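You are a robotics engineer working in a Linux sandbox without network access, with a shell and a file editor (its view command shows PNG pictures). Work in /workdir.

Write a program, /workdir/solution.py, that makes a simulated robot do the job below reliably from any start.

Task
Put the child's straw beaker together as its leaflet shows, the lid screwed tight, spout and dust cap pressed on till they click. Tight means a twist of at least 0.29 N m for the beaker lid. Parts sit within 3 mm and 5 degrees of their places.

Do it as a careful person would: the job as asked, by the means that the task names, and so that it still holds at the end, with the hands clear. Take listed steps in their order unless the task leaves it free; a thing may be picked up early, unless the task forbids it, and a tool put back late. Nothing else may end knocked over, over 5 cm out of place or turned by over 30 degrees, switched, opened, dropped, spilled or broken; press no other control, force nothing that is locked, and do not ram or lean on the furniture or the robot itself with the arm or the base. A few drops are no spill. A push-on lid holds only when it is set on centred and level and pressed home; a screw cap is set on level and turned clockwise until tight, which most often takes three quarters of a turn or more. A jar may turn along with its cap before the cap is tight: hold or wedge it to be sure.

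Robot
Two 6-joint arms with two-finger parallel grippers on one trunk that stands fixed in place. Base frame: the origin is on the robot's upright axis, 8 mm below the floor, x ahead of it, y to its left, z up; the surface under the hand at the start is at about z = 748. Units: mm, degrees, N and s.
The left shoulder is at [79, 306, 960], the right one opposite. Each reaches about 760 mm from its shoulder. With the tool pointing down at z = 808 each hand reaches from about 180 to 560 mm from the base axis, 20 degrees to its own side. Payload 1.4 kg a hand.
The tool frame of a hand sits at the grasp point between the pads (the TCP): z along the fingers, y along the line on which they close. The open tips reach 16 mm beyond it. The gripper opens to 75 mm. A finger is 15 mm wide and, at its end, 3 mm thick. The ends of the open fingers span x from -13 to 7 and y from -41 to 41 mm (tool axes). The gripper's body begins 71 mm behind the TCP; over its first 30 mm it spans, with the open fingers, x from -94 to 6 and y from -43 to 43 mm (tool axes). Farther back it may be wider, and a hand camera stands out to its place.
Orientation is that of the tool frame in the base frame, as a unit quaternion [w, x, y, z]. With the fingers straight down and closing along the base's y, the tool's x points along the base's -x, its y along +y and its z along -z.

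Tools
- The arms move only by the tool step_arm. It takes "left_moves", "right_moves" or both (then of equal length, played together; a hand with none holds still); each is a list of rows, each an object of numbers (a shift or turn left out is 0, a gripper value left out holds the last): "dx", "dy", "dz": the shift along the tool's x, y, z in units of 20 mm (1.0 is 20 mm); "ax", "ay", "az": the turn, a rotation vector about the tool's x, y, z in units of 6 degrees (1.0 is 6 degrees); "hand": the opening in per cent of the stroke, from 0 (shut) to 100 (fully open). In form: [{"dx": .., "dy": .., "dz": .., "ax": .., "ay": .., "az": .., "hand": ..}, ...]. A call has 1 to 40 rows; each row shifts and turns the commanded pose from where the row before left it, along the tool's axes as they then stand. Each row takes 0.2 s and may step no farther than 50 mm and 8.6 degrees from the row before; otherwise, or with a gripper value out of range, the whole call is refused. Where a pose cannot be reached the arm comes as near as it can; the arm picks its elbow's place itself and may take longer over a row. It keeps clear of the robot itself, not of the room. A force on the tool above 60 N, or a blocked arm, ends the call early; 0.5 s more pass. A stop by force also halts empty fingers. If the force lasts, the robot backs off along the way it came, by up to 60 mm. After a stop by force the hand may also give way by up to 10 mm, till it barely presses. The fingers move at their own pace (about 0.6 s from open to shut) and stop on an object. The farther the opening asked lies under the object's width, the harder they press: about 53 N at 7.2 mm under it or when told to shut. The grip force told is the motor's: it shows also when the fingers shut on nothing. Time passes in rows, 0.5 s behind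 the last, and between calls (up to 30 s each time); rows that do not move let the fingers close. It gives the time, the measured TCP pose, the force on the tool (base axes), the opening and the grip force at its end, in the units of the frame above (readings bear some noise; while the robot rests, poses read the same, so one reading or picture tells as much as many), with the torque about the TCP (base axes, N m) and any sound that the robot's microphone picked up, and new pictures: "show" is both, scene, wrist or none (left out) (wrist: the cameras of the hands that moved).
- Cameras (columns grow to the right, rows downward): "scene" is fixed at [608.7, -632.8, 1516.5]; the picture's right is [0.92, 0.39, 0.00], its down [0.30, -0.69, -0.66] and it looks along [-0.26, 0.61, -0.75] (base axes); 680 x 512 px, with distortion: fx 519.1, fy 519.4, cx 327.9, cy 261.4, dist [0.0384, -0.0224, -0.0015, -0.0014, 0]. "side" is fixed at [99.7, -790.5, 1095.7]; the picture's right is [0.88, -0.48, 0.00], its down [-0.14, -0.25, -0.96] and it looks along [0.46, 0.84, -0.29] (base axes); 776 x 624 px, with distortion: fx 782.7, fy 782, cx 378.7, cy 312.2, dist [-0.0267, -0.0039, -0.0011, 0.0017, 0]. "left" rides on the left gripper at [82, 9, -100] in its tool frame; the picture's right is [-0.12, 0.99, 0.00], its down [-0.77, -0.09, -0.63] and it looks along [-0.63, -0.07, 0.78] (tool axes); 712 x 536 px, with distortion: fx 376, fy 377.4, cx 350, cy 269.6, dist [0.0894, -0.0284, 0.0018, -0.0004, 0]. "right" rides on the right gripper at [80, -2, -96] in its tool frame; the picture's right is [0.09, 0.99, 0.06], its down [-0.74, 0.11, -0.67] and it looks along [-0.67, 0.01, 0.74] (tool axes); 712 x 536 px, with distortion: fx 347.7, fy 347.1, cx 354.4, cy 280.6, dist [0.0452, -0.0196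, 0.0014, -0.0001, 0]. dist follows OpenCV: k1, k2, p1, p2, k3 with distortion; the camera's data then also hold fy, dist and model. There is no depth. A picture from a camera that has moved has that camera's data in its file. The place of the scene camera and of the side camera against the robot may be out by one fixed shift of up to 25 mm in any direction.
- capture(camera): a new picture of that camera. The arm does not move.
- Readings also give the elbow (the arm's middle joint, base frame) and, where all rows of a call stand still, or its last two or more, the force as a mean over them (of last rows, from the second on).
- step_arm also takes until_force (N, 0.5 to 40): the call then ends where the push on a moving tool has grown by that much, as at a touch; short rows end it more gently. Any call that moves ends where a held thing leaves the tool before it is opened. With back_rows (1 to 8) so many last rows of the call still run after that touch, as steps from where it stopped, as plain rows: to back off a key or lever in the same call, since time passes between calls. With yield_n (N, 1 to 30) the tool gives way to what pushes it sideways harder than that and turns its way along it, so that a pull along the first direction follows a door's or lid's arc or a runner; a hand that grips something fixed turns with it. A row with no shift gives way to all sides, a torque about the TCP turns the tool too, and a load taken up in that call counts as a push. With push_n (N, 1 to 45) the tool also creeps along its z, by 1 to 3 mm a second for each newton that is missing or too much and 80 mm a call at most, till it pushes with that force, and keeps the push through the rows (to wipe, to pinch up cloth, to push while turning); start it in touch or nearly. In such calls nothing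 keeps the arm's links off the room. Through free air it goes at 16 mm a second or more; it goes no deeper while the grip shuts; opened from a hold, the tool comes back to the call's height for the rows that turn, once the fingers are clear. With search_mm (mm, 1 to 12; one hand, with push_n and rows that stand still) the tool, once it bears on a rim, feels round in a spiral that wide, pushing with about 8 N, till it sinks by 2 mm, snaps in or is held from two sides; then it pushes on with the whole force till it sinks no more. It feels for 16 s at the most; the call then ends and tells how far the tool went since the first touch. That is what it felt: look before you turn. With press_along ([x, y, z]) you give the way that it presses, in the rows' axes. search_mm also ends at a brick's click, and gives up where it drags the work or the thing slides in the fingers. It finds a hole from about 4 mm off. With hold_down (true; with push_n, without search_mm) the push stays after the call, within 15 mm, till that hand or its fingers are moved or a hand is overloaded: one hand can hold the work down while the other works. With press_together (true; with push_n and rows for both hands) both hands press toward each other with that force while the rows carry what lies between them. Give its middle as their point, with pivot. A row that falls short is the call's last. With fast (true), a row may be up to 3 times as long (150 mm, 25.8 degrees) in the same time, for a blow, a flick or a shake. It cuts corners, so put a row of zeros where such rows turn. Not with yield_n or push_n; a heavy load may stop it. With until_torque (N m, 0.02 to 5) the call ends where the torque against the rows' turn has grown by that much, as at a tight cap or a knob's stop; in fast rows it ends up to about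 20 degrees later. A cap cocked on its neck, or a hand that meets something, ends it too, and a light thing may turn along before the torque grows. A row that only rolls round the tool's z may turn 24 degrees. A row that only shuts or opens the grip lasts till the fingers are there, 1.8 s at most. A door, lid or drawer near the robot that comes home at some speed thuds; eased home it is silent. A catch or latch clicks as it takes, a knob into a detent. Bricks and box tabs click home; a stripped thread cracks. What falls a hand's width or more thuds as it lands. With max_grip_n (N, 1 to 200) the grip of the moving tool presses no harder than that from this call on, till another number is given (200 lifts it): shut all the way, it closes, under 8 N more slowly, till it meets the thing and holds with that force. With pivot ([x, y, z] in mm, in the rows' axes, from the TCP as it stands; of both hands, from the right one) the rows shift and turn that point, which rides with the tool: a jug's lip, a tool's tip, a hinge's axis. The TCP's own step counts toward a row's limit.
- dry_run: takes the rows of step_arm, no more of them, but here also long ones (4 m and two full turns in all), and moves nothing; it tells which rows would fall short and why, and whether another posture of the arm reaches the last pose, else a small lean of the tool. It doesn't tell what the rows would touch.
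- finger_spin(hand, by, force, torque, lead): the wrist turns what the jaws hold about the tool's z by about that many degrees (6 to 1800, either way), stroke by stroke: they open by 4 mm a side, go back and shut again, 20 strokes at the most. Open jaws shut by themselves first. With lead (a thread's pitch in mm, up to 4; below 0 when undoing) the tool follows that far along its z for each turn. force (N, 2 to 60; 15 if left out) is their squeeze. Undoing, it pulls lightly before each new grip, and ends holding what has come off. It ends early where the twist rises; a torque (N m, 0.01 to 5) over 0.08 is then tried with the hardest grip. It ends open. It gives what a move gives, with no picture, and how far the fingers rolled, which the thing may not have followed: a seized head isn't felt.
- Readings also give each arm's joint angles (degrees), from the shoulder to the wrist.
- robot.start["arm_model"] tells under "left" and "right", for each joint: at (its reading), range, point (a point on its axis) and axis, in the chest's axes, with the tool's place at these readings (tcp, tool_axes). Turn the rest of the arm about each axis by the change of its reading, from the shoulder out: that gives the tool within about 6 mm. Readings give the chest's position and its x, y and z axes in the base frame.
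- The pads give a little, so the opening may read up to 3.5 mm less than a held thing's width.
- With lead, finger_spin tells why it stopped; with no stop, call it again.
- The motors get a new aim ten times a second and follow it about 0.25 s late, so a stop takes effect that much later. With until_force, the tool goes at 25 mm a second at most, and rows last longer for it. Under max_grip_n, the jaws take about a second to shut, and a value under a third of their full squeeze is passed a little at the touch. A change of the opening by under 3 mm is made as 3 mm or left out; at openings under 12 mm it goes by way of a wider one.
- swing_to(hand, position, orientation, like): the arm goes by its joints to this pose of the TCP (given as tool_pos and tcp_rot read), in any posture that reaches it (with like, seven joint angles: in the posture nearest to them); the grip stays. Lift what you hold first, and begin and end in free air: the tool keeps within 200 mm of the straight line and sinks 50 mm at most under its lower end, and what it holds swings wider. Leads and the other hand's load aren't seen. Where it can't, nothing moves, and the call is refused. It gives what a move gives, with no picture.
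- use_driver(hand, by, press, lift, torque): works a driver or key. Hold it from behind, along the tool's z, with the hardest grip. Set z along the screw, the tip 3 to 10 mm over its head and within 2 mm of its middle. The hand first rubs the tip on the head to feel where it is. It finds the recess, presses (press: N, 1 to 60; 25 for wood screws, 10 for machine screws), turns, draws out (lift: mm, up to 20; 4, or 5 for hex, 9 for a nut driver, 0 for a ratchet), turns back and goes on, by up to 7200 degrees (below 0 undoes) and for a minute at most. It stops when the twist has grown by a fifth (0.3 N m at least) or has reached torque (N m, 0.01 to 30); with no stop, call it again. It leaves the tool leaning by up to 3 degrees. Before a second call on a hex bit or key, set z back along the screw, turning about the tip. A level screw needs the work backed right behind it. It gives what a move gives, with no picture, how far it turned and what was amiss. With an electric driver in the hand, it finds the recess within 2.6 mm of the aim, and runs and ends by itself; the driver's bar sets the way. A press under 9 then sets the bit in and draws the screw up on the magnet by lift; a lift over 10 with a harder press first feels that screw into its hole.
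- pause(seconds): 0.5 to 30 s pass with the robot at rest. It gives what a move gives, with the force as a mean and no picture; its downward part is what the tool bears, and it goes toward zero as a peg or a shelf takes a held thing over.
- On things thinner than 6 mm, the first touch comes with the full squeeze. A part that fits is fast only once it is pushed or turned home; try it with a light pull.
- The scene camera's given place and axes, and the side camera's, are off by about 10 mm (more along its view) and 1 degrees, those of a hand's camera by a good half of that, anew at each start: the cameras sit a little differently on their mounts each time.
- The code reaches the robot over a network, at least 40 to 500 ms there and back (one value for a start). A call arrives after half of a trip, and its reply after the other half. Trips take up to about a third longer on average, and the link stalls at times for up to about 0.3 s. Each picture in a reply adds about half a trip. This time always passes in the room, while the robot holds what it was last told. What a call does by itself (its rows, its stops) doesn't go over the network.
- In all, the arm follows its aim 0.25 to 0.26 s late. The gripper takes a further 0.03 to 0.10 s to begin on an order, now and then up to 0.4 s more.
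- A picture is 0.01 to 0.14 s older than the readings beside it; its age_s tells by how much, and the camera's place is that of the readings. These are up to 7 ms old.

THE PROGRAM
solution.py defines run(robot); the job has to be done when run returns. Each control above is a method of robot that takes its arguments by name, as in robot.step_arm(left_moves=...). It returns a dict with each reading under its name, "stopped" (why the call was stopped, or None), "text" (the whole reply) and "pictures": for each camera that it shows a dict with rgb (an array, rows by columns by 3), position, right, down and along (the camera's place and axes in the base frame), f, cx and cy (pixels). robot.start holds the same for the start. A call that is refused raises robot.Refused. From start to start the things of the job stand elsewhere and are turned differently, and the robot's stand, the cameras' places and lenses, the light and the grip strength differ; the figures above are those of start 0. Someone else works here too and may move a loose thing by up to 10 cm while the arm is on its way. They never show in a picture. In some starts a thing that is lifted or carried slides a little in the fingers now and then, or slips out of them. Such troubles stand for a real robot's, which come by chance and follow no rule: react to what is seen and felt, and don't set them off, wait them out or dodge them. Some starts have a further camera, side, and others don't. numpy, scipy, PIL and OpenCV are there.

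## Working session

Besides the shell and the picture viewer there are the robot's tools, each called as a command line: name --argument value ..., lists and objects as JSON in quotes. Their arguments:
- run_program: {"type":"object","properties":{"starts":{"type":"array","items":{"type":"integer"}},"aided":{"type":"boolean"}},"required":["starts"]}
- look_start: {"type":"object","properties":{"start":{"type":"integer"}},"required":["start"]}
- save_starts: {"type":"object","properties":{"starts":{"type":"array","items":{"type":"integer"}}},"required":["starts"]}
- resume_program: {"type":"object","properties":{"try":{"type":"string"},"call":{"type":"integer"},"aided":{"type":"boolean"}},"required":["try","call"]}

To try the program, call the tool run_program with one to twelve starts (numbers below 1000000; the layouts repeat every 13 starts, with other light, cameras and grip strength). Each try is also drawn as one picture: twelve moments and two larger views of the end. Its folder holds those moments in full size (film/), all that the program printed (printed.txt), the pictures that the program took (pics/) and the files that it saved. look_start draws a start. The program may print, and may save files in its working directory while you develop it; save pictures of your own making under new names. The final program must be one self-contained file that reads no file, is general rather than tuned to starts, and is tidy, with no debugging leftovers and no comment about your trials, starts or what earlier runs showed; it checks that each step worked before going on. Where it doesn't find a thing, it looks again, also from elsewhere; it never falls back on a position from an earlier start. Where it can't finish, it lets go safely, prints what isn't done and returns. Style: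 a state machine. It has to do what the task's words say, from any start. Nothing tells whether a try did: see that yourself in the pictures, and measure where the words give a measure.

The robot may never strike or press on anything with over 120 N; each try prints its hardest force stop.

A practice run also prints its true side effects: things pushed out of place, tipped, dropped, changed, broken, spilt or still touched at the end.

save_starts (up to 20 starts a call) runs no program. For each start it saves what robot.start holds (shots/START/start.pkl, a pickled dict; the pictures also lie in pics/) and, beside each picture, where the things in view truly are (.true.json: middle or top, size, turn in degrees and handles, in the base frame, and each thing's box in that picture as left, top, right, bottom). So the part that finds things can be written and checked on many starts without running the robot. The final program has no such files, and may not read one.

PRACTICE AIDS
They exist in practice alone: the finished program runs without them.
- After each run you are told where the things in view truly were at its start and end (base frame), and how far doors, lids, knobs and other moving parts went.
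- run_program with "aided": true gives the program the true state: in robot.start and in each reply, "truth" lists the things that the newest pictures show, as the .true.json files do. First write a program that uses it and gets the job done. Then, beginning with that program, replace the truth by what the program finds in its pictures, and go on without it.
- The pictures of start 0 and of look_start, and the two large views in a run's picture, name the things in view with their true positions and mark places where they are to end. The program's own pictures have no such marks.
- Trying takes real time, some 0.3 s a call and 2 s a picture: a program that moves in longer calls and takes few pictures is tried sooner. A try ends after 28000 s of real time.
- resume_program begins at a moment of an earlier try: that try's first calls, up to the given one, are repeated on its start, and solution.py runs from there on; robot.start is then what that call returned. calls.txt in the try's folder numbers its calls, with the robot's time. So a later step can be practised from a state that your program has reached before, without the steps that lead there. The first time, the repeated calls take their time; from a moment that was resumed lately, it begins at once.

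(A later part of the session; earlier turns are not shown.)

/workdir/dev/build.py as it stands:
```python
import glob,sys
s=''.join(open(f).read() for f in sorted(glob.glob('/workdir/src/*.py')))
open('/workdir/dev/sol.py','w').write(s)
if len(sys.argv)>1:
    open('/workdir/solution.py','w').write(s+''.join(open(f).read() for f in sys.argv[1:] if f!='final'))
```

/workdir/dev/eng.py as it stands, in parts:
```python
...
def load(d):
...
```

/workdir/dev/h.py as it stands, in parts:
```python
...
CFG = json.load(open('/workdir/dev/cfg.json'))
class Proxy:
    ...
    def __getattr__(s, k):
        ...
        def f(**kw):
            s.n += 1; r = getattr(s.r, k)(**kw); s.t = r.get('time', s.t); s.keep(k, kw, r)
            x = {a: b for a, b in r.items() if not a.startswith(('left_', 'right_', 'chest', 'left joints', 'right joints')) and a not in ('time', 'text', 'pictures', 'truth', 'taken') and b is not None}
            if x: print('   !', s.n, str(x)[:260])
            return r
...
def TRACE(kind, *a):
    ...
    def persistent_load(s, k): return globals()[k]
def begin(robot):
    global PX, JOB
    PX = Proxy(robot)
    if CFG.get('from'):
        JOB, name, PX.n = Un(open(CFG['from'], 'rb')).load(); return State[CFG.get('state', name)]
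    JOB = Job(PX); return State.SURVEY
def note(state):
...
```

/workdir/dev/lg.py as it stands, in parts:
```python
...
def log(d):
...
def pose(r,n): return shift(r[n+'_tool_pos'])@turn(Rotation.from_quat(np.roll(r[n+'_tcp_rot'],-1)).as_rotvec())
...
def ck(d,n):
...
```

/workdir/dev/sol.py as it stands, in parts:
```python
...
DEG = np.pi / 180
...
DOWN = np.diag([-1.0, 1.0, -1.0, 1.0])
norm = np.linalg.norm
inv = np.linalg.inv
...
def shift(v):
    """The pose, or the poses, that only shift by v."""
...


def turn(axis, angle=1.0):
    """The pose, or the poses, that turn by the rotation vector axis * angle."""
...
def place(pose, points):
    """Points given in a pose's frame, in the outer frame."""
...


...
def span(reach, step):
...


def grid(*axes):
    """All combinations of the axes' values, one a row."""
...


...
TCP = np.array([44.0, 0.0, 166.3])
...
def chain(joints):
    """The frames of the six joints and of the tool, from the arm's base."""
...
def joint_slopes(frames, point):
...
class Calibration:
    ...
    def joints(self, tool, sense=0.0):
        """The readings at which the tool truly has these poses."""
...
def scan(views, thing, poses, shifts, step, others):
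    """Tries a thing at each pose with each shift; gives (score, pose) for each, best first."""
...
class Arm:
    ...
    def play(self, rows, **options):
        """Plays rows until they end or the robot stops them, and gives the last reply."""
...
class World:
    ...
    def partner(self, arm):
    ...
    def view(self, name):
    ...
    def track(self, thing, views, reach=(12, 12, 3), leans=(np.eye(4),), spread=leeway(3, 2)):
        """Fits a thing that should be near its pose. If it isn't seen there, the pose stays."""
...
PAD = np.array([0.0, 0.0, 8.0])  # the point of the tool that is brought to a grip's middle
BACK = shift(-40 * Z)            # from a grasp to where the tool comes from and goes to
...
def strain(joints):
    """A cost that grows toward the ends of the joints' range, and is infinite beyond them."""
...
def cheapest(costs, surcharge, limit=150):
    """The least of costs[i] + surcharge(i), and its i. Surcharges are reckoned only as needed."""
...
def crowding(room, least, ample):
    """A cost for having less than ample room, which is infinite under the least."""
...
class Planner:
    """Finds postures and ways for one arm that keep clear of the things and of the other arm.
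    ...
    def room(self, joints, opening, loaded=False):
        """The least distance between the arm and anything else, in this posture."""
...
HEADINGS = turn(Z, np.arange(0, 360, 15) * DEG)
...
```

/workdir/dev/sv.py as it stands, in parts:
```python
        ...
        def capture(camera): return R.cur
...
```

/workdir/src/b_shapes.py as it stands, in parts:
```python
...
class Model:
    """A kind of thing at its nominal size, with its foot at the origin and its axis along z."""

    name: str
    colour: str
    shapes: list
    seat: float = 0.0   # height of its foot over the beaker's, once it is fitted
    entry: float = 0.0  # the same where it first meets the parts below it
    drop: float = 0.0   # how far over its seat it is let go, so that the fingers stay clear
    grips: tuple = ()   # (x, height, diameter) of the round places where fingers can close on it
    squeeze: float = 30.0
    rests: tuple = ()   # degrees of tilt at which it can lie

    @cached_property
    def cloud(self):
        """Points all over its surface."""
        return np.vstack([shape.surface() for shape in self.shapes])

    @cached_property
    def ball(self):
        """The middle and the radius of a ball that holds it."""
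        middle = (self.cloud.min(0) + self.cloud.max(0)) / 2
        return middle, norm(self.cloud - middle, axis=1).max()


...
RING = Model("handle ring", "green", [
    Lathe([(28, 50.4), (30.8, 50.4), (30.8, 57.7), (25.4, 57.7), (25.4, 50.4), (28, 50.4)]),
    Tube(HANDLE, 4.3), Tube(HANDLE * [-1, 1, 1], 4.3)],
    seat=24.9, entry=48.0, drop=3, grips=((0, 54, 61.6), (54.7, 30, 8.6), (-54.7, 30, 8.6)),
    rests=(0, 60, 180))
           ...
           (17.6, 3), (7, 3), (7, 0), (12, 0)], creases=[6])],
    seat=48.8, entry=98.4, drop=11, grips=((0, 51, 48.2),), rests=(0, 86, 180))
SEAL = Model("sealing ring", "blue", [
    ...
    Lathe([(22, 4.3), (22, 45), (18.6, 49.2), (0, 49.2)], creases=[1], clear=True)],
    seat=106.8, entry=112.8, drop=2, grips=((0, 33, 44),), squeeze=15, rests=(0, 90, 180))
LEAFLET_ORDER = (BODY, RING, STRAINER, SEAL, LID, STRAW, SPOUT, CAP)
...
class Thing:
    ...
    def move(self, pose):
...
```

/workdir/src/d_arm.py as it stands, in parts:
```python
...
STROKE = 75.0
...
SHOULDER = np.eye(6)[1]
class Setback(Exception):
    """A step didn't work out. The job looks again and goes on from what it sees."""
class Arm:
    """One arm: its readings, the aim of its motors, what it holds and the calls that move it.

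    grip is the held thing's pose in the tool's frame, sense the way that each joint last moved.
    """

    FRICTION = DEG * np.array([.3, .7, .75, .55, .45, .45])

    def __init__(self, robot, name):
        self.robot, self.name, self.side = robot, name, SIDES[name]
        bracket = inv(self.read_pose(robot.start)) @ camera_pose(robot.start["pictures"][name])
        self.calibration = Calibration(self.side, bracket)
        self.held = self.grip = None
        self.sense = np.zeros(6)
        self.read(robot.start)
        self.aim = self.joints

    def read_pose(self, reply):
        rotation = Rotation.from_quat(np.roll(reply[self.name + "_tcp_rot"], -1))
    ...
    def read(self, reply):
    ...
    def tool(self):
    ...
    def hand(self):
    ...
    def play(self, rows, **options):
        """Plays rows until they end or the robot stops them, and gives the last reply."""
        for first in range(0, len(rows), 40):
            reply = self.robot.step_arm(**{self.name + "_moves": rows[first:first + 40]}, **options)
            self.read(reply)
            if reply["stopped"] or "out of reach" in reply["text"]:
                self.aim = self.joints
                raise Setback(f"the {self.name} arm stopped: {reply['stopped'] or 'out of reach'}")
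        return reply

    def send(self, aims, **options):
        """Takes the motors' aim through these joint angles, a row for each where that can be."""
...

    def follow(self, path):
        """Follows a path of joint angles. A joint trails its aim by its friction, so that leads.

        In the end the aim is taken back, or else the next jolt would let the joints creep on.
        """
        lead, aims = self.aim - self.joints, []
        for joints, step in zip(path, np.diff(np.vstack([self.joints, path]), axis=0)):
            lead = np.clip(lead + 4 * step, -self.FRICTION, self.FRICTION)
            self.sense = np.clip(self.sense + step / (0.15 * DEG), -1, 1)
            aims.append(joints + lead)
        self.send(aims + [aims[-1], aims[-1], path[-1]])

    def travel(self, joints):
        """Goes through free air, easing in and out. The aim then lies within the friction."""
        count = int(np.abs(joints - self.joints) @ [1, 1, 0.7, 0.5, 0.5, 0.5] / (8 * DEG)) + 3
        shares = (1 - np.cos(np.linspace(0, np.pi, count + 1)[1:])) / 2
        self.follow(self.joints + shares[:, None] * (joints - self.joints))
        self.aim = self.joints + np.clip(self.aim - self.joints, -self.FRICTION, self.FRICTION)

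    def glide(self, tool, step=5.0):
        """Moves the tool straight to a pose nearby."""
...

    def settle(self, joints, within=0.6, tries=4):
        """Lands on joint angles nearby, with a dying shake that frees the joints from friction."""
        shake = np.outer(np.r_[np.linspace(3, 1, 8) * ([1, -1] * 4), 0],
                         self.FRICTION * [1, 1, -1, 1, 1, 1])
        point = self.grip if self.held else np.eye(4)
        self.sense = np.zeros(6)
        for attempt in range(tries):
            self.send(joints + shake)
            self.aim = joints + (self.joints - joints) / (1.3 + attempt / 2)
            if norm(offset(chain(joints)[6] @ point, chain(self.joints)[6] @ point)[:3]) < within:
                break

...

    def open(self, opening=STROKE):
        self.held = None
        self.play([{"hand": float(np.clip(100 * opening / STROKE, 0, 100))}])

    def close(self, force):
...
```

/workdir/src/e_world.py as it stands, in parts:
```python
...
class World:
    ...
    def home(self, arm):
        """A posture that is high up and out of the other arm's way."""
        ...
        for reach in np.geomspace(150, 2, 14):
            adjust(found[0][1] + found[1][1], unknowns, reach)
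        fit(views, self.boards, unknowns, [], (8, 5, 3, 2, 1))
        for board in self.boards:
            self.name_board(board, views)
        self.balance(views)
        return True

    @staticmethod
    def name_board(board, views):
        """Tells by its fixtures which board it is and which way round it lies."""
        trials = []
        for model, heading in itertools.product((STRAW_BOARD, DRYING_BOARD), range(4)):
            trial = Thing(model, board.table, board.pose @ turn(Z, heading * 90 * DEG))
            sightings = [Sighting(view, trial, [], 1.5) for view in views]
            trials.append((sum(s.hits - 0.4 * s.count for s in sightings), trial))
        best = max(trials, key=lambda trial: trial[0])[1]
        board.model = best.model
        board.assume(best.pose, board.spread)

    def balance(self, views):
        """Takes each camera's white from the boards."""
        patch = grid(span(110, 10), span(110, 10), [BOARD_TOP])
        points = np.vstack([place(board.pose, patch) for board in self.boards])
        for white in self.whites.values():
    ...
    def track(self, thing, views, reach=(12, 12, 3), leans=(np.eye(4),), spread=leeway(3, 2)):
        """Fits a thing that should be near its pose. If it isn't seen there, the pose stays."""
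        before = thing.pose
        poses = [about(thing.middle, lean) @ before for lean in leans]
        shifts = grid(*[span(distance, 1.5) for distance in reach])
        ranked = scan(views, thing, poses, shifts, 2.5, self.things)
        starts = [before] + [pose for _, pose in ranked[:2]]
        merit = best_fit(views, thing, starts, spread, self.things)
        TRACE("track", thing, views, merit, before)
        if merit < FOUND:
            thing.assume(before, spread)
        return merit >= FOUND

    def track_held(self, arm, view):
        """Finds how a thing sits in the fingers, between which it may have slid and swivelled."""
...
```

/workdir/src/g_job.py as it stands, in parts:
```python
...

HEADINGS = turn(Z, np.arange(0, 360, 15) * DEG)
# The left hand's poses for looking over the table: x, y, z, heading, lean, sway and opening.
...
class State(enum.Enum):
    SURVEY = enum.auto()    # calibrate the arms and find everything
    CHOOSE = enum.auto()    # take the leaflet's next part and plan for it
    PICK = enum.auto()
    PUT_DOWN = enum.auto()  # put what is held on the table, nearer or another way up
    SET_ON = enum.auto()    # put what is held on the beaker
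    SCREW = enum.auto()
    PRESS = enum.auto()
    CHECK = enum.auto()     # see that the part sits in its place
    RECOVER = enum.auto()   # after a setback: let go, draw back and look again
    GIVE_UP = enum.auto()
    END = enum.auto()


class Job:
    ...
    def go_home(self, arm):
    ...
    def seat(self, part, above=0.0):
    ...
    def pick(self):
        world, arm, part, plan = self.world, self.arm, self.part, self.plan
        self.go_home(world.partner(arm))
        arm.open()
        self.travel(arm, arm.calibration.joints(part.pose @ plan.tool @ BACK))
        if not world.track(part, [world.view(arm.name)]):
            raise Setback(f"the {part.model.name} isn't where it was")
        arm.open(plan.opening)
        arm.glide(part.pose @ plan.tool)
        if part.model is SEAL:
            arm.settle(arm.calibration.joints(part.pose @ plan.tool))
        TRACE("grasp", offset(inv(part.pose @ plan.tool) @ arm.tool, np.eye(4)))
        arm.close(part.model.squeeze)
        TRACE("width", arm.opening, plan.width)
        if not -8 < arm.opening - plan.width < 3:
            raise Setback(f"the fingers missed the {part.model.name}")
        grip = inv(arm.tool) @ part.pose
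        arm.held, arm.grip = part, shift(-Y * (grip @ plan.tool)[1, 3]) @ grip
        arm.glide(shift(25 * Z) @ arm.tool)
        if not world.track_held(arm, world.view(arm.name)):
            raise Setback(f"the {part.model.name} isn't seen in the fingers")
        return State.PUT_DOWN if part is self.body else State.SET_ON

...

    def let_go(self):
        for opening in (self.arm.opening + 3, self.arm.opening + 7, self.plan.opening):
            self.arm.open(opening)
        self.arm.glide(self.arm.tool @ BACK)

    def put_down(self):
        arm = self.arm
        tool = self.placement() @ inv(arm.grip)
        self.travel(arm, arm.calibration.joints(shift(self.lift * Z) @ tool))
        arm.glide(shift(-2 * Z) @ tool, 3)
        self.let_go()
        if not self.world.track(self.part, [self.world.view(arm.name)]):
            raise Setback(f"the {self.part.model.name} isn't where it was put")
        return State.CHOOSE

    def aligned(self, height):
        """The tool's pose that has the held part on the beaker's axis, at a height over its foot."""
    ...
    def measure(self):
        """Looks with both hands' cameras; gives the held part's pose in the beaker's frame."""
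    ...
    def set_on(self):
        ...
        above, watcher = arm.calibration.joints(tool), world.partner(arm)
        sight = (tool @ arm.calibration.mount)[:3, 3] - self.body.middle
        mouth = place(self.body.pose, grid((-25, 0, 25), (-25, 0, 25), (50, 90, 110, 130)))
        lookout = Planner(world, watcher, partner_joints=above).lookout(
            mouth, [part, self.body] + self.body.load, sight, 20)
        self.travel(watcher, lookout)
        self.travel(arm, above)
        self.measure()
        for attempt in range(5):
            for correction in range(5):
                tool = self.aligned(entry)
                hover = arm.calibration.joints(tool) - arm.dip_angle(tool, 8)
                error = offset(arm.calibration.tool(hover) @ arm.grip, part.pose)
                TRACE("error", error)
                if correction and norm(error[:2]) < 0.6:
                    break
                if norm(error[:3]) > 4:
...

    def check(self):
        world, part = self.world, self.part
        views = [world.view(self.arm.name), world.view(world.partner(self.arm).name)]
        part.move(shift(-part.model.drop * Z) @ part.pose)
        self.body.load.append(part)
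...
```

```bash
cd /workdir && python3 - <<'E'
p='/workdir/src/d_arm.py';s=open(p).read()
a=s.index("    def settle");b=s.index("    def open")
s=s[:a]+'''    def tip(self, joints):
        """Where the held thing's foot, or else the TCP, is; and how the shoulder moves it."""
        frames = self.calibration.frames(joints, self.sense)
        point = (frames[6] @ self.grip if self.held else frames[6])[:3, 3]
        return point, joint_slopes(frames, point)[:3, 1]

    def miss(self, joints):
        """How far the tip is from its place at these joints: beside a dip's way, and in height."""
        goal, way = self.tip(joints)
        error = self.tip(self.joints)[0] - goal
        return np.array([norm(error - way * error[2] / way[2]), abs(error[2])])

    def settle(self, joints, within):
        """Lands on joint angles nearby, with a dying shake that frees the joints from friction."""
        shake = np.outer(np.r_[np.linspace(3, 1, 8) * ([1, -1] * 4), 0],
                         self.FRICTION * [1, 1, -1, 1, 1, 1])
        self.sense = np.zeros(6)
        for attempt in range(12):
            self.send(joints + shake)
            self.aim = joints + (self.joints - joints) / (2 + attempt / 2)
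            if (self.miss(joints) < within).all():
                break

    def dip(self, depth):
        """Lowers the tip by the shoulder alone: the other joints stay stuck, so it can't stray."""
        change = -SHOULDER * depth / self.tip(self.joints)[1][2]
        self.follow(np.linspace(self.joints, self.joints + change, 7)[1:])

'''+s[b:]
s=s.replace("[.3, .7, .75, .55, .45, .45]","[.3, .85, .85, .55, .45, .45]").replace("aims + [aims[-1], aims[-1], path[-1]]","aims + 3 * aims[-1:] + [path[-1]]")
open(p,'w').write(s)
p='/workdir/dev/h.py';s=open(p).read()
s=s.replace("def begin(robot)",'''def tru(*names):
    r = PX.capture(camera='scene'); T = {t['name']: t for t in r.get('truth', [])}
    return '; '.join(f"{k.split()[-1]} {t['centre']} {t['yaw']} {t['tilt']}" + ''.join(f' {a}={b}' for a, b in t.items() if a not in ('name', 'centre', 'yaw', 'tilt', 'size', 'box', 'foot_top_z')) for n in names for k, t in T.items() if k.endswith(n))
def begin(robot)''')
open(p,'w').write(s)
E
cat > dev/exp.py <<'E'
J=JOB;a=J.arm;w=J.world;b=J.body;lid=w.parts[4]
np.set_printoptions(precision=2)
def st(t): print(t,a.tool[:3,3],round(a.joints[5]/DEG),a.force,a.moment,a.opening,tru('body','lid'))
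tools=lid.pose@HEADINGS@shift(13*Z)@DOWN@shift(-PAD);q=a.calibration.joints(tools);i=np.abs(q[:,5]+100*DEG).argmin();T=tools[i]
a.open();J.travel(a,a.calibration.joints(T@BACK));assert w.track(b,[w.view(a.name)])
T=lid.pose@HEADINGS[i]@shift(13*Z)@DOWN@shift(-PAD)
a.glide(T);a.settle(a.calibration.joints(T),(1,2));st('over');a.close(200);st('closed')
def call(rows,**o):
    r=PX.step_arm(right_moves=rows,**o);a.read(r)
call([{}]*5,push_n=25);st('push')
for k in range(6):
    call([{'az':1}]*5+[{}]*2,push_n=25,until_torque=.7);st('turn')
E
echo '{"from":"/workdir/runs/013_start11/ck356_CHOOSE.pk","exp":"/workdir/dev/exp.py","quiet":1}' > dev/cfg.json; python3 dev/build.py dev/h.py; tail -2 runs/013_start11/calls.txt
```

```text
355 636.1 s capture
356 636.2 s capture
```

resume_program --try "013_start11" --call 356 --aided true

```text
start 11: the program ran to its end; ended at 669 s after 24 calls; force stops 0; side effects: straw cup lid is still touched; picture: runs/014_start11/film.png
truly, at the start (base frame, mm): straw beaker body middle [468.0, -88.0, 780.0], turned 2.0 degrees; handle ring middle [555.0, 246.0, 764.0], turned 142.0 degrees; fruit strainer middle [394.0, 143.0, 765.0], turned 78.0 degrees; sealing ring middle [439.0, 81.0, 753.0], turned -150.0 degrees; straw middle [515.0, -437.0, 796.0], turned -108.0 degrees; beaker lid middle [388.0, -464.0, 756.0], turned -158.0 degrees; spout middle [563.0, -388.0, 752.0], turned -127.0 degrees; dust cap middle [326.0, -226.0, 756.0], turned -117.0 degrees; straw board middle [482.0, -353.0, 756.0], turned -99.0 degrees; drying board middle [500.0, 136.0, 765.0], turned -93.0 degrees
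truly, at the end (base frame, mm): straw beaker body middle [408.0, -76.0, 780.0], turned -44.0 degrees; handle ring middle [408.0, -77.0, 785.0], turned -93.0 degrees; fruit strainer middle [408.0, -77.0, 804.0], turned 93.0 degrees; sealing ring middle [408.0, -77.0, 828.0], turned 41.0 degrees; straw middle [515.0, -437.0, 796.0], turned -108.0 degrees; beaker lid middle [408.0, -77.0, 831.0], turned -17.0 degrees; spout middle [563.0, -388.0, 752.0], turned -127.0 degrees; dust cap middle [326.0, -226.0, 756.0], turned -117.0 degrees; drying board middle [500.0, 136.0, 765.0], turned -93.0 degrees; straw board middle [482.0, -353.0, 756.0], turned -99.0 degrees; beaker leaflet middle [779.0, -160.0, 865.0], turned -96.0 degrees
over [399.29 -74.59 844.85] -97 [1.6 1.1 0. ] [0.   0.02 0.02] 75.0 body [405.0, -79.0, 780.0] -42.0 0; lid [405.0, -79.0, 833.0] 162.0 0
closed [399.1  -75.27 844.57] -96 [-0.05 -0.11  0.15] [0.01 0.05 0.03] 57.0 body [405.0, -78.0, 780.0] -42.0 0; lid [405.0, -78.0, 833.0] 162.0 0
push [399.9  -74.88 842.83] -96 [-0.4   0.13  7.78] [-0.09  0.49  0.02] 57.0 body [406.0, -78.0, 780.0] -42.0 0; lid [406.0, -78.0, 833.0] 162.0 0
turn [398.29 -74.8  841.54] -67 [-3.54 -1.6  20.75] [0.14 0.71 0.03] 57.0 body [406.0, -78.0, 780.0] -42.0 1; lid [405.0, -77.0, 833.0] 132.0 1
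turn [397.98 -74.26 840.7 ] -39 [-3.21 -1.65 23.1 ] [0.16 0.63 0.03] 57.0 body [406.0, -77.0, 780.0] -42.0 1; lid [405.0, -77.0, 833.0] 103.0 1
turn [398.35 -73.83 840.  ] -12 [-1.7  -2.14 24.35] [0.03 0.4  0.  ] 57.0 body [407.0, -77.0, 780.0] -42.0 0; lid [406.0, -77.0, 832.0] 73.0 0
turn [398.72 -73.04 839.72] 15 [-0.35 -1.22 26.07] [-0.36  0.06  0.07] 57.0 body [407.0, -77.0, 780.0] -42.0 0; lid [407.0, -77.0, 832.0] 43.0 0
turn [399.66 -72.51 839.61] 42 [-0.71 -1.81 26.37] [-0.77  0.02  0.04] 57.0 body [408.0, -77.0, 780.0] -43.0 1; lid [408.0, -78.0, 832.0] 13.0 1
turn [399.64 -70.59 839.36] 70 [-1.02 -2.95 26.67] [-0.92  0.33  0.03] 57.0 body [408.0, -76.0, 780.0] -44.0 1; lid [408.0, -77.0, 831.0] -17.0 1
```

```bash
cd /workdir && cat > dev/exp.py <<'E'
J=JOB;a=J.arm;w=J.world;b=J.body;lid=w.parts[4]
np.set_printoptions(precision=2)
a.read(PX.pause(seconds=1))
def tau():
    fr=chain(a.joints);return joint_slopes(fr,fr[6,:3,3]).T@np.r_[a.force/1000,a.moment]
def st(t): print(t,a.tool[:3,3],a.force,tau())
def call(rows,**o):
    r=PX.step_arm(right_moves=rows,**o);a.read(r)
st('0')
for k in range(14):
    call([{'dz':-.25}]+[{}]*4);st(k)
    if a.force[2]<2: break
a.aim=q0=a.joints
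fr=chain(q0);Jz=joint_slopes(fr,fr[6,:3,3])[2]/1000
K=np.array([80,80,80,40,10,10.])
R=[]
for F in (0,10,20,30,20,10,0):
    a.send(list(np.linspace(a.aim,q0-Jz*F/K,5)[1:]));a.play([{}]*4);st(F);R.append(np.r_[a.aim-a.joints,tau()])
R=np.array(R)
print([np.polyfit(R[:,j],R[:,6+j],1)[0].round(1) for j in range(6)],np.ptp(R,axis=0))
E
python3 dev/build.py dev/h.py; tail -1 runs/014_start11/calls.txt
```

```text
380 669.1 s capture
```

resume_program --try "014_start11" --call 380 --aided true

```text
start 11: the program ran to its end; ended at 709 s after 27 calls; force stops 0; side effects: straw cup lid is still touched; picture: runs/015_start11/film.png
truly, at the start (base frame, mm): straw beaker body middle [468.0, -88.0, 780.0], turned 2.0 degrees; handle ring middle [555.0, 246.0, 764.0], turned 142.0 degrees; fruit strainer middle [394.0, 143.0, 765.0], turned 78.0 degrees; sealing ring middle [439.0, 81.0, 753.0], turned -150.0 degrees; straw middle [515.0, -437.0, 796.0], turned -108.0 degrees; beaker lid middle [388.0, -464.0, 756.0], turned -158.0 degrees; spout middle [563.0, -388.0, 752.0], turned -127.0 degrees; dust cap middle [326.0, -226.0, 756.0], turned -117.0 degrees; straw board middle [482.0, -353.0, 756.0], turned -99.0 degrees; drying board middle [500.0, 136.0, 765.0], turned -93.0 degrees
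truly, at the end (base frame, mm): straw beaker body middle [409.0, -75.0, 780.0], turned -45.0 degrees; handle ring middle [409.0, -75.0, 786.0], turned -94.0 degrees; fruit strainer middle [409.0, -75.0, 805.0], turned 92.0 degrees; straw middle [515.0, -437.0, 796.0], turned -108.0 degrees; beaker lid middle [409.0, -75.0, 832.0], turned -19.0 degrees; spout middle [563.0, -388.0, 752.0], turned -127.0 degrees; dust cap middle [326.0, -226.0, 756.0], turned -117.0 degrees; drying board middle [500.0, 136.0, 765.0], turned -93.0 degrees; straw board middle [482.0, -353.0, 756.0], turned -99.0 degrees; beaker leaflet middle [779.0, -160.0, 865.0], turned -96.0 degrees
0 [399.4  -69.19 839.08] [-0.96 -2.84 25.82] [-0.74 -9.09 -4.38  1.5   0.23 -0.09]
0 [399.29 -68.89 839.57] [-0.45 -2.37 23.86] [-0.69 -8.45 -4.21  1.28  0.19 -0.07]
1 [399.38 -68.7  839.97] [-0.25 -1.66 22.51] [-0.47 -8.06 -4.16  1.06  0.32 -0.06]
2 [399.49 -68.7  840.16] [-0.38 -1.72 20.31] [-0.48 -7.22 -3.64  1.05  0.26 -0.06]
3 [399.58 -68.79 840.47] [-0.25 -1.27 17.83] [-0.37 -6.32 -3.22  0.91  0.28 -0.02]
4 [399.67 -68.3  840.76] [-0.06 -1.33 16.89] [-0.41 -6.02 -3.11  0.81  0.18 -0.04]
5 [399.77 -68.2  841.06] [-0.55 -1.37 14.81] [-0.29 -5.22 -2.56  0.84  0.23 -0.09]
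6 [399.97 -68.59 841.36] [ 0.26 -0.56 13.22] [-0.2  -4.79 -2.62  0.5   0.27 -0.03]
7 [399.97 -68.59 841.66] [-0.14 -0.97 11.16] [-0.26 -3.98 -2.03  0.55  0.13 -0.05]
8 [399.87 -68.4  841.96] [-0.19 -0.9   8.48] [-0.2  -2.97 -1.46  0.49  0.13 -0.08]
9 [399.86 -68.3  842.25] [-0.69 -0.97  6.88] [-0.13 -2.37 -1.03  0.5   0.07 -0.09]
10 [399.86 -68.2  842.75] [-1.37 -0.81  3.63] [ 0.08 -1.11 -0.19  0.53  0.05 -0.1 ]
11 [399.96 -68.59 843.06] [-1.91 -1.08  0.37] [ 0.14  0.15  0.66  0.56  0.04 -0.16]
0 [399.96 -68.59 843.06] [-2.04 -0.87  0.63] [ 0.17  0.06  0.62  0.58  0.08 -0.09]
10 [399.8  -69.11 841.16] [-0.09  0.19  9.27] [ 0.09 -3.45 -1.92  0.26  0.47  0.02]
20 [398.94 -69.13 839.56] [-0.05  0.19 18.49] [ 0.09 -7.04 -3.98  0.38  0.89  0.02]
30 [397.36 -71.41 835.01] [ 0.27  0.01 27.75] [ -0.04 -10.72  -6.11   0.43   1.26  -0.  ]
20 [399.76 -69.7  839.18] [ 0.07 -0.03 20.32] [-0.04 -7.86 -4.48  0.31  0.89  0.03]
10 [399.83 -69.3  840.87] [-1.31 -1.03 10.19] [-0.06 -3.7  -1.67  0.6   0.4  -0.05]
0 [400.19 -68.31 842.65] [1.06 0.84 3.33] [ 0.06 -1.36 -1.08 -0.18  0.16  0.06]
[np.float64(18.8), np.float64(-76.8), np.float64(-71.6), np.float64(5.1), np.float64(-8.7), np.float64(-6.0)] [ 0.    0.13  0.09  0.02  0.14  0.01  0.23 10.78  6.73  0.78  1.18  0.14]
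```

```bash
cd /workdir && python3 - <<'E'
p='/workdir/src/d_arm.py';s=open(p).read()
a=s.index("    def follow");b=s.index("    def travel")
s=s[:a]+'''    def wind_up(self, joints, push):
        """How far the motors' aim must lie beyond the joints to push straight down at the TCP."""
        frames = self.calibration.frames(joints)
        return -push * joint_slopes(frames, frames[6, :3, 3])[2] / self.STIFFNESS

    def follow(self, path, push=0.0, **options):
        """Follows a path of joint angles, while the push on the work goes over to the one given.

        A joint trails its aim by its friction, so the aim leads. In the end it is taken back,
        or else the next jolt would let the joints creep on.
        """
        aims, lead = [], np.zeros(6)
        steps = np.diff(np.vstack([self.goal if self.push else self.joints, path]), axis=0)
        for joints, step, force in zip(path, steps, np.linspace(self.push, push, len(path) + 1)[1:]):
            lead = np.clip(lead + 4 * step, -self.FRICTION, self.FRICTION)
            self.sense = np.clip(self.sense + step / (0.15 * DEG), -1, 1)
            aims.append(joints + lead + self.wind_up(joints, force))
        self.goal, self.push = path[-1], push
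        return self.send(aims + 3 * aims[-1:] + [aims[-1] - lead], **options)

    def press(self, push):
        """Eases the push over to a new one, with the tool in its place."""
        count = int(abs(push - self.push) / 4) + 1
        return self.follow([self.goal if self.push else self.joints] * count, push)

'''+s[b:]
s=s.replace('''.45, .45])

    def __init__''','''.45, .45])
    STIFFNESS = 1000 * np.array([80, 75, 75, 9, 9, 9])  # N mm a radian

    def __init__''').replace("        self.aim = self.joints\n\n    def read_pose","        self.aim = self.goal = self.joints\n        self.push = 0.0\n\n    def read_pose")
open(p,'w').write(s)
E
cat > dev/exp.py <<'E'
J=JOB;a=J.arm;w=J.world;b=J.body;lid=w.parts[4];a.push=0
np.set_printoptions(precision=2)
a.read(PX.pause(seconds=1));a.aim=a.joints
def st(t,x=1): print(t,round(a.joints[5]/DEG),a.force,a.moment,tru('body','lid') if x else '')
def roll(T,d0,d1,step): return a.calibration.joints(T@turn(Z,np.linspace(d0,d1,int(abs(d1-d0)/step)+1)[1:]*DEG))
n=0
for stroke in range(3):
    T=a.tool;a.open(63);a.open()
    back=-100-a.joints[5]/DEG
    a.follow(roll(T,0,back,7));T=T@turn(Z,back*DEG);a.settle(a.calibration.joints(T),(1,2));a.close(200);T=a.tool
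    a.press(25);st('push')
    for d in range(0,200,20):
        a.follow(roll(T,d,d+20,4),25);st('turn',abs(a.moment[2])>.12 or d==180)
        n+=abs(a.moment[2])>.25
        if abs(a.moment[2])>.7 or n>3: break
    a.press(0)
    if n: break
st('end')
E
python3 dev/build.py dev/h.py; tail -1 runs/015_start11/calls.txt
```

```text
407 708.6 s step_arm
```

resume_program --try "015_start11" --call 407 --aided true

```text
start 11: the program ran to its end; ended at 843 s after 63 calls; force stops 0; side effects: straw cup lid is still touched; picture: runs/016_start11/film.png
truly, at the start (base frame, mm): straw beaker body middle [468.0, -88.0, 780.0], turned 2.0 degrees; handle ring middle [555.0, 246.0, 764.0], turned 142.0 degrees; fruit strainer middle [394.0, 143.0, 765.0], turned 78.0 degrees; sealing ring middle [439.0, 81.0, 753.0], turned -150.0 degrees; straw middle [515.0, -437.0, 796.0], turned -108.0 degrees; beaker lid middle [388.0, -464.0, 756.0], turned -158.0 degrees; spout middle [563.0, -388.0, 752.0], turned -127.0 degrees; dust cap middle [326.0, -226.0, 756.0], turned -117.0 degrees; straw board middle [482.0, -353.0, 756.0], turned -99.0 degrees; drying board middle [500.0, 136.0, 765.0], turned -93.0 degrees
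truly, at the end (base frame, mm): straw beaker body middle [406.0, -75.0, 780.0], turned 35.0 degrees; handle ring middle [406.0, -75.0, 786.0], turned -15.0 degrees; fruit strainer middle [407.0, -75.0, 805.0], turned 170.0 degrees; straw middle [515.0, -437.0, 796.0], turned -108.0 degrees; beaker lid middle [406.0, -75.0, 829.0], turned 103.0 degrees; spout middle [563.0, -388.0, 752.0], turned -127.0 degrees; dust cap middle [326.0, -226.0, 756.0], turned -117.0 degrees; drying board middle [500.0, 136.0, 765.0], turned -93.0 degrees; straw board middle [482.0, -353.0, 756.0], turned -99.0 degrees; beaker leaflet middle [779.0, -160.0, 865.0], turned -96.0 degrees
push -88 [ 0.14 -0.53 23.56] [-0.1   0.06  0.01] body [409.0, -75.0, 780.0] -45.0 0; lid [409.0, -75.0, 831.0] -18.0 0
turn -69 [ 0.  -0.5 24.1] [0.04 0.   0.02] 
turn -50 [-1.2 -0.4 25.4] [-0.13 -0.14  0.01] 
turn -31 [ 0.6  0.5 25.3] [-0.03 -0.26 -0.05] 
turn -14 [-0.3  0.6 25.7] [-0.07 -0.22  0.03] 
turn 4 [-0.9 -0.9 24.3] [-0.01 -0.13  0.05] 
turn 23 [-2.  -0.5 23.8] [-0.21  0.02 -0.03] 
turn 41 [-1.9 -1.4 24. ] [-0.08  0.01  0.01] 
turn 60 [-1.6  0.1 24.1] [-0.06  0.11  0.05] 
turn 80 [-0.7 -0.2 25.1] [-0.17  0.12 -0.02] 
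turn 100 [ 0.7  0.7 24.3] [-0.16  0.15 -0.01] body [409.0, -75.0, 780.0] -46.0 0; lid [409.0, -75.0, 830.0] 142.0 0
push -88 [-0.79 -0.61 24.2 ] [ 0.03  0.12 -0.01] body [405.0, -72.0, 780.0] -46.0 0; lid [405.0, -72.0, 830.0] 142.0 0
turn -68 [-0.4 -0.7 25.5] [ 0.07 -0.16  0.03] 
turn -49 [-0.4  0.2 25.2] [ 0.18 -0.25  0.01] 
turn -31 [-0.9 -0.1 23.7] [ 0.16 -0.31 -0.01] 
turn -13 [-1.   0.7 24.7] [ 0.08 -0.35  0.01] 
turn 5 [-1.7  1.3 25. ] [-0.03 -0.32  0.  ] 
turn 23 [-3.6  0.8 22.7] [-0.13 -0.39  0.03] 
turn 41 [-0.8 -0.6 24. ] [-0.13  0.19 -0.01] 
turn 60 [-2.4 -0.8 24. ] [ 0.14 -0.07  0.14] body [411.0, -81.0, 780.0] -87.0 0; lid [411.0, -81.0, 829.0] -17.0 0
turn 79 [-0.6  0.7 23.4] [-0.04 -0.08  0.08] 
turn 99 [-1.7 -0.6 23. ] [ 0.06 -0.23  0.06] body [407.0, -83.0, 780.0] -127.0 0; lid [407.0, -83.0, 829.0] -57.0 0
push -88 [-0.14 -0.13 23.28] [-0.14  0.05 -0.02] body [409.0, -81.0, 780.0] -127.0 0; lid [409.0, -81.0, 829.0] -57.0 0
turn -69 [ 1.3 -0.6 24.5] [-0.04  0.17  0.01] 
turn -51 [ 0.7  0.2 24.3] [0.   0.03 0.04] 
turn -32 [ 1.9  1.9 23.9] [-0.13  0.25  0.02] 
turn -14 [ 1.8  1.5 25.1] [-0.14  0.3   0.02] 
turn 4 [ 1.5  0.8 25.3] [-0.14  0.25  0.03] 
turn 22 [-3.5 -2.  23.9] [ 0.18 -0.11  0.  ] 
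turn 41 [-2.4 -1.6 23.4] [ 0.13 -0.26  0.  ] 
turn 59 [-0.9 -0.9 24.6] [-0.05 -0.01  0.09] 
turn 79 [-1.1 -0.9 24.3] [ 0.08 -0.08  0.07] 
turn 99 [-1.3 -0.4 23.2] [ 0.1  -0.21  0.03] body [406.0, -75.0, 780.0] 35.0 0; lid [406.0, -75.0, 829.0] 104.0 0
end 99 [-0.21  0.25  0.59] [-0.06 -0.07  0.03] body [406.0, -75.0, 780.0] 35.0 0; lid [406.0, -75.0, 829.0] 103.0 0
```

```bash
cd /workdir && cat > dev/exp.py <<'E'
J=JOB;a=J.arm;w=J.world;b=J.body;lid=w.parts[4];a.push=0;o=w.partner(a);o.push=0
np.set_printoptions(precision=2)
a.read(PX.pause(seconds=1));a.aim=a.joints
def st(t,x=1): print(t,round(a.joints[5]/DEG),a.force,a.moment,tru('body','lid','handle ring') if x else '')
def roll(T,d0,d1,step): return a.calibration.joints(T@turn(Z,np.linspace(d0,d1,int(abs(d1-d0)/step)+1)[1:]*DEG))
for F,step,tq in ((25,4,.15),(25,8,.25),(35,8,.35)):
    T=a.tool;a.open(63);a.open()
    back=-60-a.joints[5]/DEG
    if abs(back)>10: a.follow(roll(T,0,back,7));T=T@turn(Z,back*DEG)
    a.settle(a.calibration.joints(T),(1,2));a.close(200);T=a.tool
    a.press(F);st('push',0)
    try: a.follow(roll(T,0,100,step),F,until_torque=tq);st('turn');a.press(0)
    except Setback:
        st('stopped');a.push=0
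        for k in range(30):
            if a.force[2]<3: break
            a.play([{'dz':-min(a.force[2]/16,.8)},{},{}])
        a.aim=a.joints;st('eased',0)
E
python3 dev/build.py dev/h.py; tail -1 runs/016_start11/calls.txt
```

```text
470 843.2 s capture
```

resume_program --try "016_start11" --call 470 --aided true

```text
start 11: the program ran to its end; ended at 909 s after 30 calls; force stops 0; side effects: straw cup lid is still touched; picture: runs/017_start11/film.png
truly, at the start (base frame, mm): straw beaker body middle [468.0, -88.0, 780.0], turned 2.0 degrees; handle ring middle [555.0, 246.0, 764.0], turned 142.0 degrees; fruit strainer middle [394.0, 143.0, 765.0], turned 78.0 degrees; sealing ring middle [439.0, 81.0, 753.0], turned -150.0 degrees; straw middle [515.0, -437.0, 796.0], turned -108.0 degrees; beaker lid middle [388.0, -464.0, 756.0], turned -158.0 degrees; spout middle [563.0, -388.0, 752.0], turned -127.0 degrees; dust cap middle [326.0, -226.0, 756.0], turned -117.0 degrees; straw board middle [482.0, -353.0, 756.0], turned -99.0 degrees; drying board middle [500.0, 136.0, 765.0], turned -93.0 degrees
truly, at the end (base frame, mm): straw beaker body middle [407.0, -71.0, 780.0], turned -167.0 degrees; handle ring middle [407.0, -71.0, 786.0], turned 142.0 degrees; straw middle [515.0, -437.0, 796.0], turned -108.0 degrees; beaker lid middle [407.0, -71.0, 829.0], turned -99.0 degrees; spout middle [563.0, -388.0, 752.0], turned -127.0 degrees; dust cap middle [326.0, -226.0, 756.0], turned -117.0 degrees; drying board middle [500.0, 136.0, 765.0], turned -93.0 degrees; straw board middle [482.0, -353.0, 756.0], turned -99.0 degrees; beaker leaflet middle [779.0, -160.0, 865.0], turned -96.0 degrees
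push -49 [-0.4  -0.44 23.14] [-0.05  0.04 -0.05] 
   ! 364 {'stopped': 'stopped in row 3 (right hand): the torque grew by the amount asked; the commanded pose is now the measured one', 'stopped in row 3 (right hand)': 'the torque grew by the amount asked; the commanded pose is now the measured one'}
stopped -45 [1.8 1.9 3.6] [ 0.07 -0.01  0.  ] body [408.0, -74.0, 780.0] 30.0 0; lid [408.0, -74.0, 829.0] 99.0 0; ring [409.0, -74.0, 786.0] -20.0 0
eased -45 [1.16 0.43 1.27] [ 0.03 -0.02  0.  ] 
push -59 [ 0.65  0.22 23.94] [-0.16  0.17  0.02] 
turn 32 [-1.9 -0.4 23.5] [ 0.06 -0.06  0.01] body [408.0, -71.0, 780.0] -68.0 0; lid [408.0, -71.0, 829.0] 0.0 0; ring [408.0, -70.0, 785.0] -118.0 0
push -52 [ 0.38 -0.12 31.53] [-0.08  0.11 -0.01] 
turn 38 [-3.4 -1.8 31.7] [ 0.19 -0.31  0.07] body [407.0, -72.0, 780.0] -166.0 0; lid [407.0, -71.0, 829.0] -98.0 0; ring [407.0, -71.0, 786.0] 143.0 0
```

```bash
cd /workdir
python3 - <<'E'
p='/workdir/src/d_arm.py';s=open(p).read()
s=s.replace('''            if reply["stopped"] or "out of reach" in reply["text"]:
                self.aim = self.joints
                raise''','''            if reply["stopped"] or "out of reach" in reply["text"]:
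                self.aim, self.push = self.joints, 0.0
                if "torque grew" in reply["text"]:
                    break
                raise''')
open(p,'w').write(s)
p='/workdir/src/e_world.py';s=open(p).read()
s=s.replace('''        starts = [before] + [pose for _, pose in ranked[:2]]
''','''        starts = [before] + [pose for _, pose in ranked[:2]]
        for ring in [part for part in thing.load if part.model is RING]:
            thing.move(starts[1])
            headings = ring.pose @ turn(Z, span(88, 2) * DEG)
            ring.move(scan(views, ring, headings, np.zeros((1, 3)), 4, self.things)[0][1])
''')
open(p,'w').write(s)
p='/workdir/src/g_job.py';s=open(p).read()
a=s.index("        for attempt in range(5):");b=s.index("    def check")
s=s[:a]+'''        for attempt in range(6):
            self.hover(entry)
            if self.enter(entry):
                break
            arm.dip(-HOVER)
            self.measure()
        else:
            raise Setback(f"the {part.model.name} doesn't go on")
        tool = self.aligned(part.model.seat * part.scale + part.model.drop)
        if arm.tool[2, 3] > tool[2, 3] + 3:
            arm.glide(tool, 3)
            self.measure()
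        self.let_go(arm, self.plan.opening)
        return State.CHECK

    def hover(self, entry):
        """Brings the held part to where a dip takes it through its entry."""
        arm, play = self.arm, self.part.model.play
        for correction in range(6):
            joints = arm.calibration.joints(self.aligned(entry), arm.sense)
            joints = joints + SHOULDER * HOVER / arm.tip(joints)[1][2]
            miss = arm.miss(joints)
            TRACE("miss", miss)
            if correction and (miss < (play, 3.5)).all():
                break
            if norm(miss) > 5:
                arm.glide(arm.calibration.tool(joints))
            arm.settle(joints, (0.7 * play, 2.5))
            self.measure()

    def enter(self, entry):
        """Dips the held part; gives whether it has gone past its entry."""
        height = self.body.local(self.part.pose[:3, 3])[2] * self.part.scale - entry
        for attempt in range(2):
            self.arm.dip(height + 5)
            relative = self.measure()
            height = relative[2, 3] - entry
            if norm(relative[:2, 3]) > 2.5 or height < -2:
                break
        return norm(relative[:2, 3]) < 2.5 and height < -2

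    def roll(self, arm, tool, angle, step, push=0.0, **options):
        """Turns the tool clockwise about its own axis, from a pose on."""
        angles = np.linspace(0, angle, int(abs(angle) / step) + 2)[1:]
        return arm.follow(arm.calibration.joints(tool @ turn(Z, angles)), push, **options)

    def over(self, part, height, rolls):
        """The arm that best holds its tool upright on a part's axis, rolling; and the first pose."""
        local = turn(Z, np.arange(0, 360, 5) * DEG) @ shift(height * Z) @ DOWN @ shift(-PAD)
        best = []
        for arm in self.arms:
            joints = arm.calibration.joints(part.pose @ local[:, None] @ turn(Z, rolls))
            above = arm.calibration.joints(part.pose @ local @ BACK)
            costs = strain(joints).max(1) + strain(above) + np.abs(joints - np.pi / 2)[:, 0, 2]
            best.append((costs.min(), arm, local[costs.argmin()]))
        cost, arm, tool = min(best, key=lambda option: option[0])
        if np.isinf(cost):
            raise Setback("the beaker stands too far away")
        return arm, tool

    def screw(self):
        world, lid = self.world, self.part
        arm, local = self.over(lid, 13, np.linspace(0, 180, 7) * DEG)
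        tool = lid.pose @ local
        self.go_home(world.partner(arm))
        arm.open()
        self.travel(arm, arm.calibration.joints(tool @ BACK))
        for stroke in range(4):
            if not world.track(self.body, [world.view(arm.name)]):
                raise Setback("the beaker isn't where it was")
            tool = shift((lid.pose @ local - tool)[:3, 3]) @ tool
            arm.glide(tool)
            arm.settle(arm.calibration.joints(tool), (1.5, 2))
            arm.close(60)
            arm.press(25)
            self.roll(arm, tool, 180 * DEG, 6 * DEG, 25)
            arm.press(0)
            self.release(arm)
            self.roll(arm, arm.tool, -180 * DEG, 8 * DEG)
        arm.glide(arm.tool @ BACK)
        world.track(self.body, [world.view(arm.name)])
        lid.move(self.seat(lid))
        return State.TIGHTEN

    def meeting(self, arm, grip):
        """Where one hand can hold the beaker level by its lid while the other turns its foot."""
        helper = self.world.partner(arm)
        options = grid(span(80, 40) + 360, span(120, 60), self.world.table.height + np.array([140, 180, 240]),
                       (span(30, 15) - 90 * arm.side) * DEG)
        beakers = (shift(options[:, :3]) @ turn(Z, options[:, 3]) @ turn(Y, -np.pi / 2)
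                   @ shift(-50 * Z))[:, None] @ HEADINGS
        holds = arm.calibration.joints(beakers @ inv(grip))
        grasps = beakers @ shift(16 * Z - PAD)
        turns = helper.calibration.joints(grasps[:, :, None] @ [BACK, *turn(Z, [0, 45 * DEG, 90 * DEG])])
        costs = [strain(holds) + 5 * np.abs(holds[..., 4:]).sum(-1),
                 (strain(turns) + 5 * np.abs(turns[..., 4:]).sum(-1)).max(-1)]
        mine, other = [cost.argmin(1) for cost in costs]
        planners = [Planner(self.world, a, [self.body], self.world.home(self.world.partner(a)))
                    for a in (arm, helper)]

        def surcharge(i):
            rooms = [planners[1].room(joints, STROKE) for joints in turns[i, other[i]]]
            return crowding(min(planners[0].room(holds[i, mine[i]], STROKE, True), *rooms), 15, 35)

        cost, i = cheapest(costs[0].min(1) + costs[1].min(1) + options[:, 2] / 10, surcharge)
        if i is None:
            raise Setback("the hands can't meet")
        return holds[i, mine[i]], inv(beakers[i, mine[i]]) @ grasps[i, other[i]]

'''+s[b:]
s=s.replace('''    def let_go(self):
        for opening in (self.arm.opening + 3, self.arm.opening + 7, self.plan.opening):
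            self.arm.open(opening)
        self.arm.glide(self.arm.tool @ BACK)
''','''    @staticmethod
    def release(arm, opening=STROKE):
        for width in (arm.opening + 3, arm.opening + 7, opening):
            arm.open(width)

    def let_go(self, arm, opening=STROKE):
        self.release(arm, opening)
        arm.glide(arm.tool @ BACK)
''').replace("self.let_go()","self.let_go(arm, self.plan.opening)").replace("arm.settle(arm.calibration.joints(part.pose @ plan.tool))","arm.settle(arm.calibration.joints(part.pose @ plan.tool), (2, 0.8))")
s=s.replace("    PRESS = enum","    TIGHTEN = enum.auto()\n    PRESS = enum").replace("HEADINGS = turn","HOVER = 8.0\nHEADINGS = turn")
open(p,'w').write(s)
p='/workdir/src/b_shapes.py';s=open(p).read()
s=s.replace("    squeeze: float = 30.0\n","    squeeze: float = 30.0\n    play: float = 0.9   # how far off its axis it may come in\n")
s=s.replace("drop=11,","drop=11, play=1.5,").replace("entry=112.8, drop=2,","entry=112.8, drop=2, play=0.5,")
open(p,'w').write(s)
p='/workdir/dev/h.py';s=open(p).read()
s=s.replace(".load(); return State",".load()\n        for a in JOB.arms: a.__dict__.setdefault('push', 0.)\n        PX.n = CFG.get('n', PX.n); return State")
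s=s.replace("            if x: print","            x.pop('stopped', 0)\n            if x: print")
open(p,'w').write(s)
E
cat > dev/exp.py <<'E'
J=JOB;a=J.arm;w=J.world;b=J.body;lid=w.parts[4];o=w.partner(a)
np.set_printoptions(precision=2)
a.read(PX.pause(seconds=1));a.aim=a.joints
lid.move(J.seat(lid));assert w.track(b,[w.view(a.name)])
J.go_home(o)
a.held=b;a.grip=inv(a.tool)@b.pose
a.glide(shift(25*Z)@a.tool);assert w.track_held(a,w.view(a.name))
q,G=J.meeting(a,a.grip);J.travel(a,q);print(q/DEG,b.pose[:3,3],o.calibration.joints(b.pose@G)/DEG)
J.travel(o,o.calibration.joints(b.pose@G@BACK))
assert w.track(b,[w.view(o.name)],(12,12,12))
T=b.pose@G;o.glide(T);o.settle(o.calibration.joints(T),(2,2));o.close(60)
def st(t):
    a.read(PX.last);z=o.tool[:3,2]
    print(t,round(o.joints[5]/DEG,1),round(a.joints[5]/DEG,1),round(o.moment@z,2),round(a.moment@z,2),o.force,o.opening)
st('closed');note(State.TIGHTEN);T=o.tool
for k in range(30):
    o.send(o.calibration.joints(T@turn(Z,(3*k+np.array([1,2,3]))*DEG)));st(3*k+3)
    if abs(o.moment@o.tool[:3,2])>1.6: break
print(tru('body','lid'))
E
echo '{"from":"/workdir/runs/013_start11/ck356_CHOOSE.pk","exp":"/workdir/dev/exp.py","n":500}' > dev/cfg.json; python3 dev/build.py dev/h.py; tail -1 runs/017_start11/calls.txt
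cat > dev/x.py <<'E'
from lg import *
j=ck('013',356);a=j.arm;a.held=j.body;a.grip=inv(shift(93*Z)@DOWN@shift(-PAD));t0=time.time()
q,G=j.meeting(a,a.grip);B=a.calibration.tool(q)@a.grip;print(q/DEG,B,j.arms[0].calibration.joints(B@G)/DEG,time.time()-t0)
E
python3 dev/x.py
```

```text
500 908.9 s step_arm
[ -6.61  -0.66 159.66 -70.51  80.78 -18.63] [[ -0.25  -0.93  -0.26 372.91]
 [  0.07   0.25  -0.97 -71.7 ]
 [  0.97  -0.26   0.   976.56]
 [  0.     0.     0.     1.  ]] [-31.85  30.57 115.89 -63.43 -73.55  -5.83] 0.3109767436981201
```

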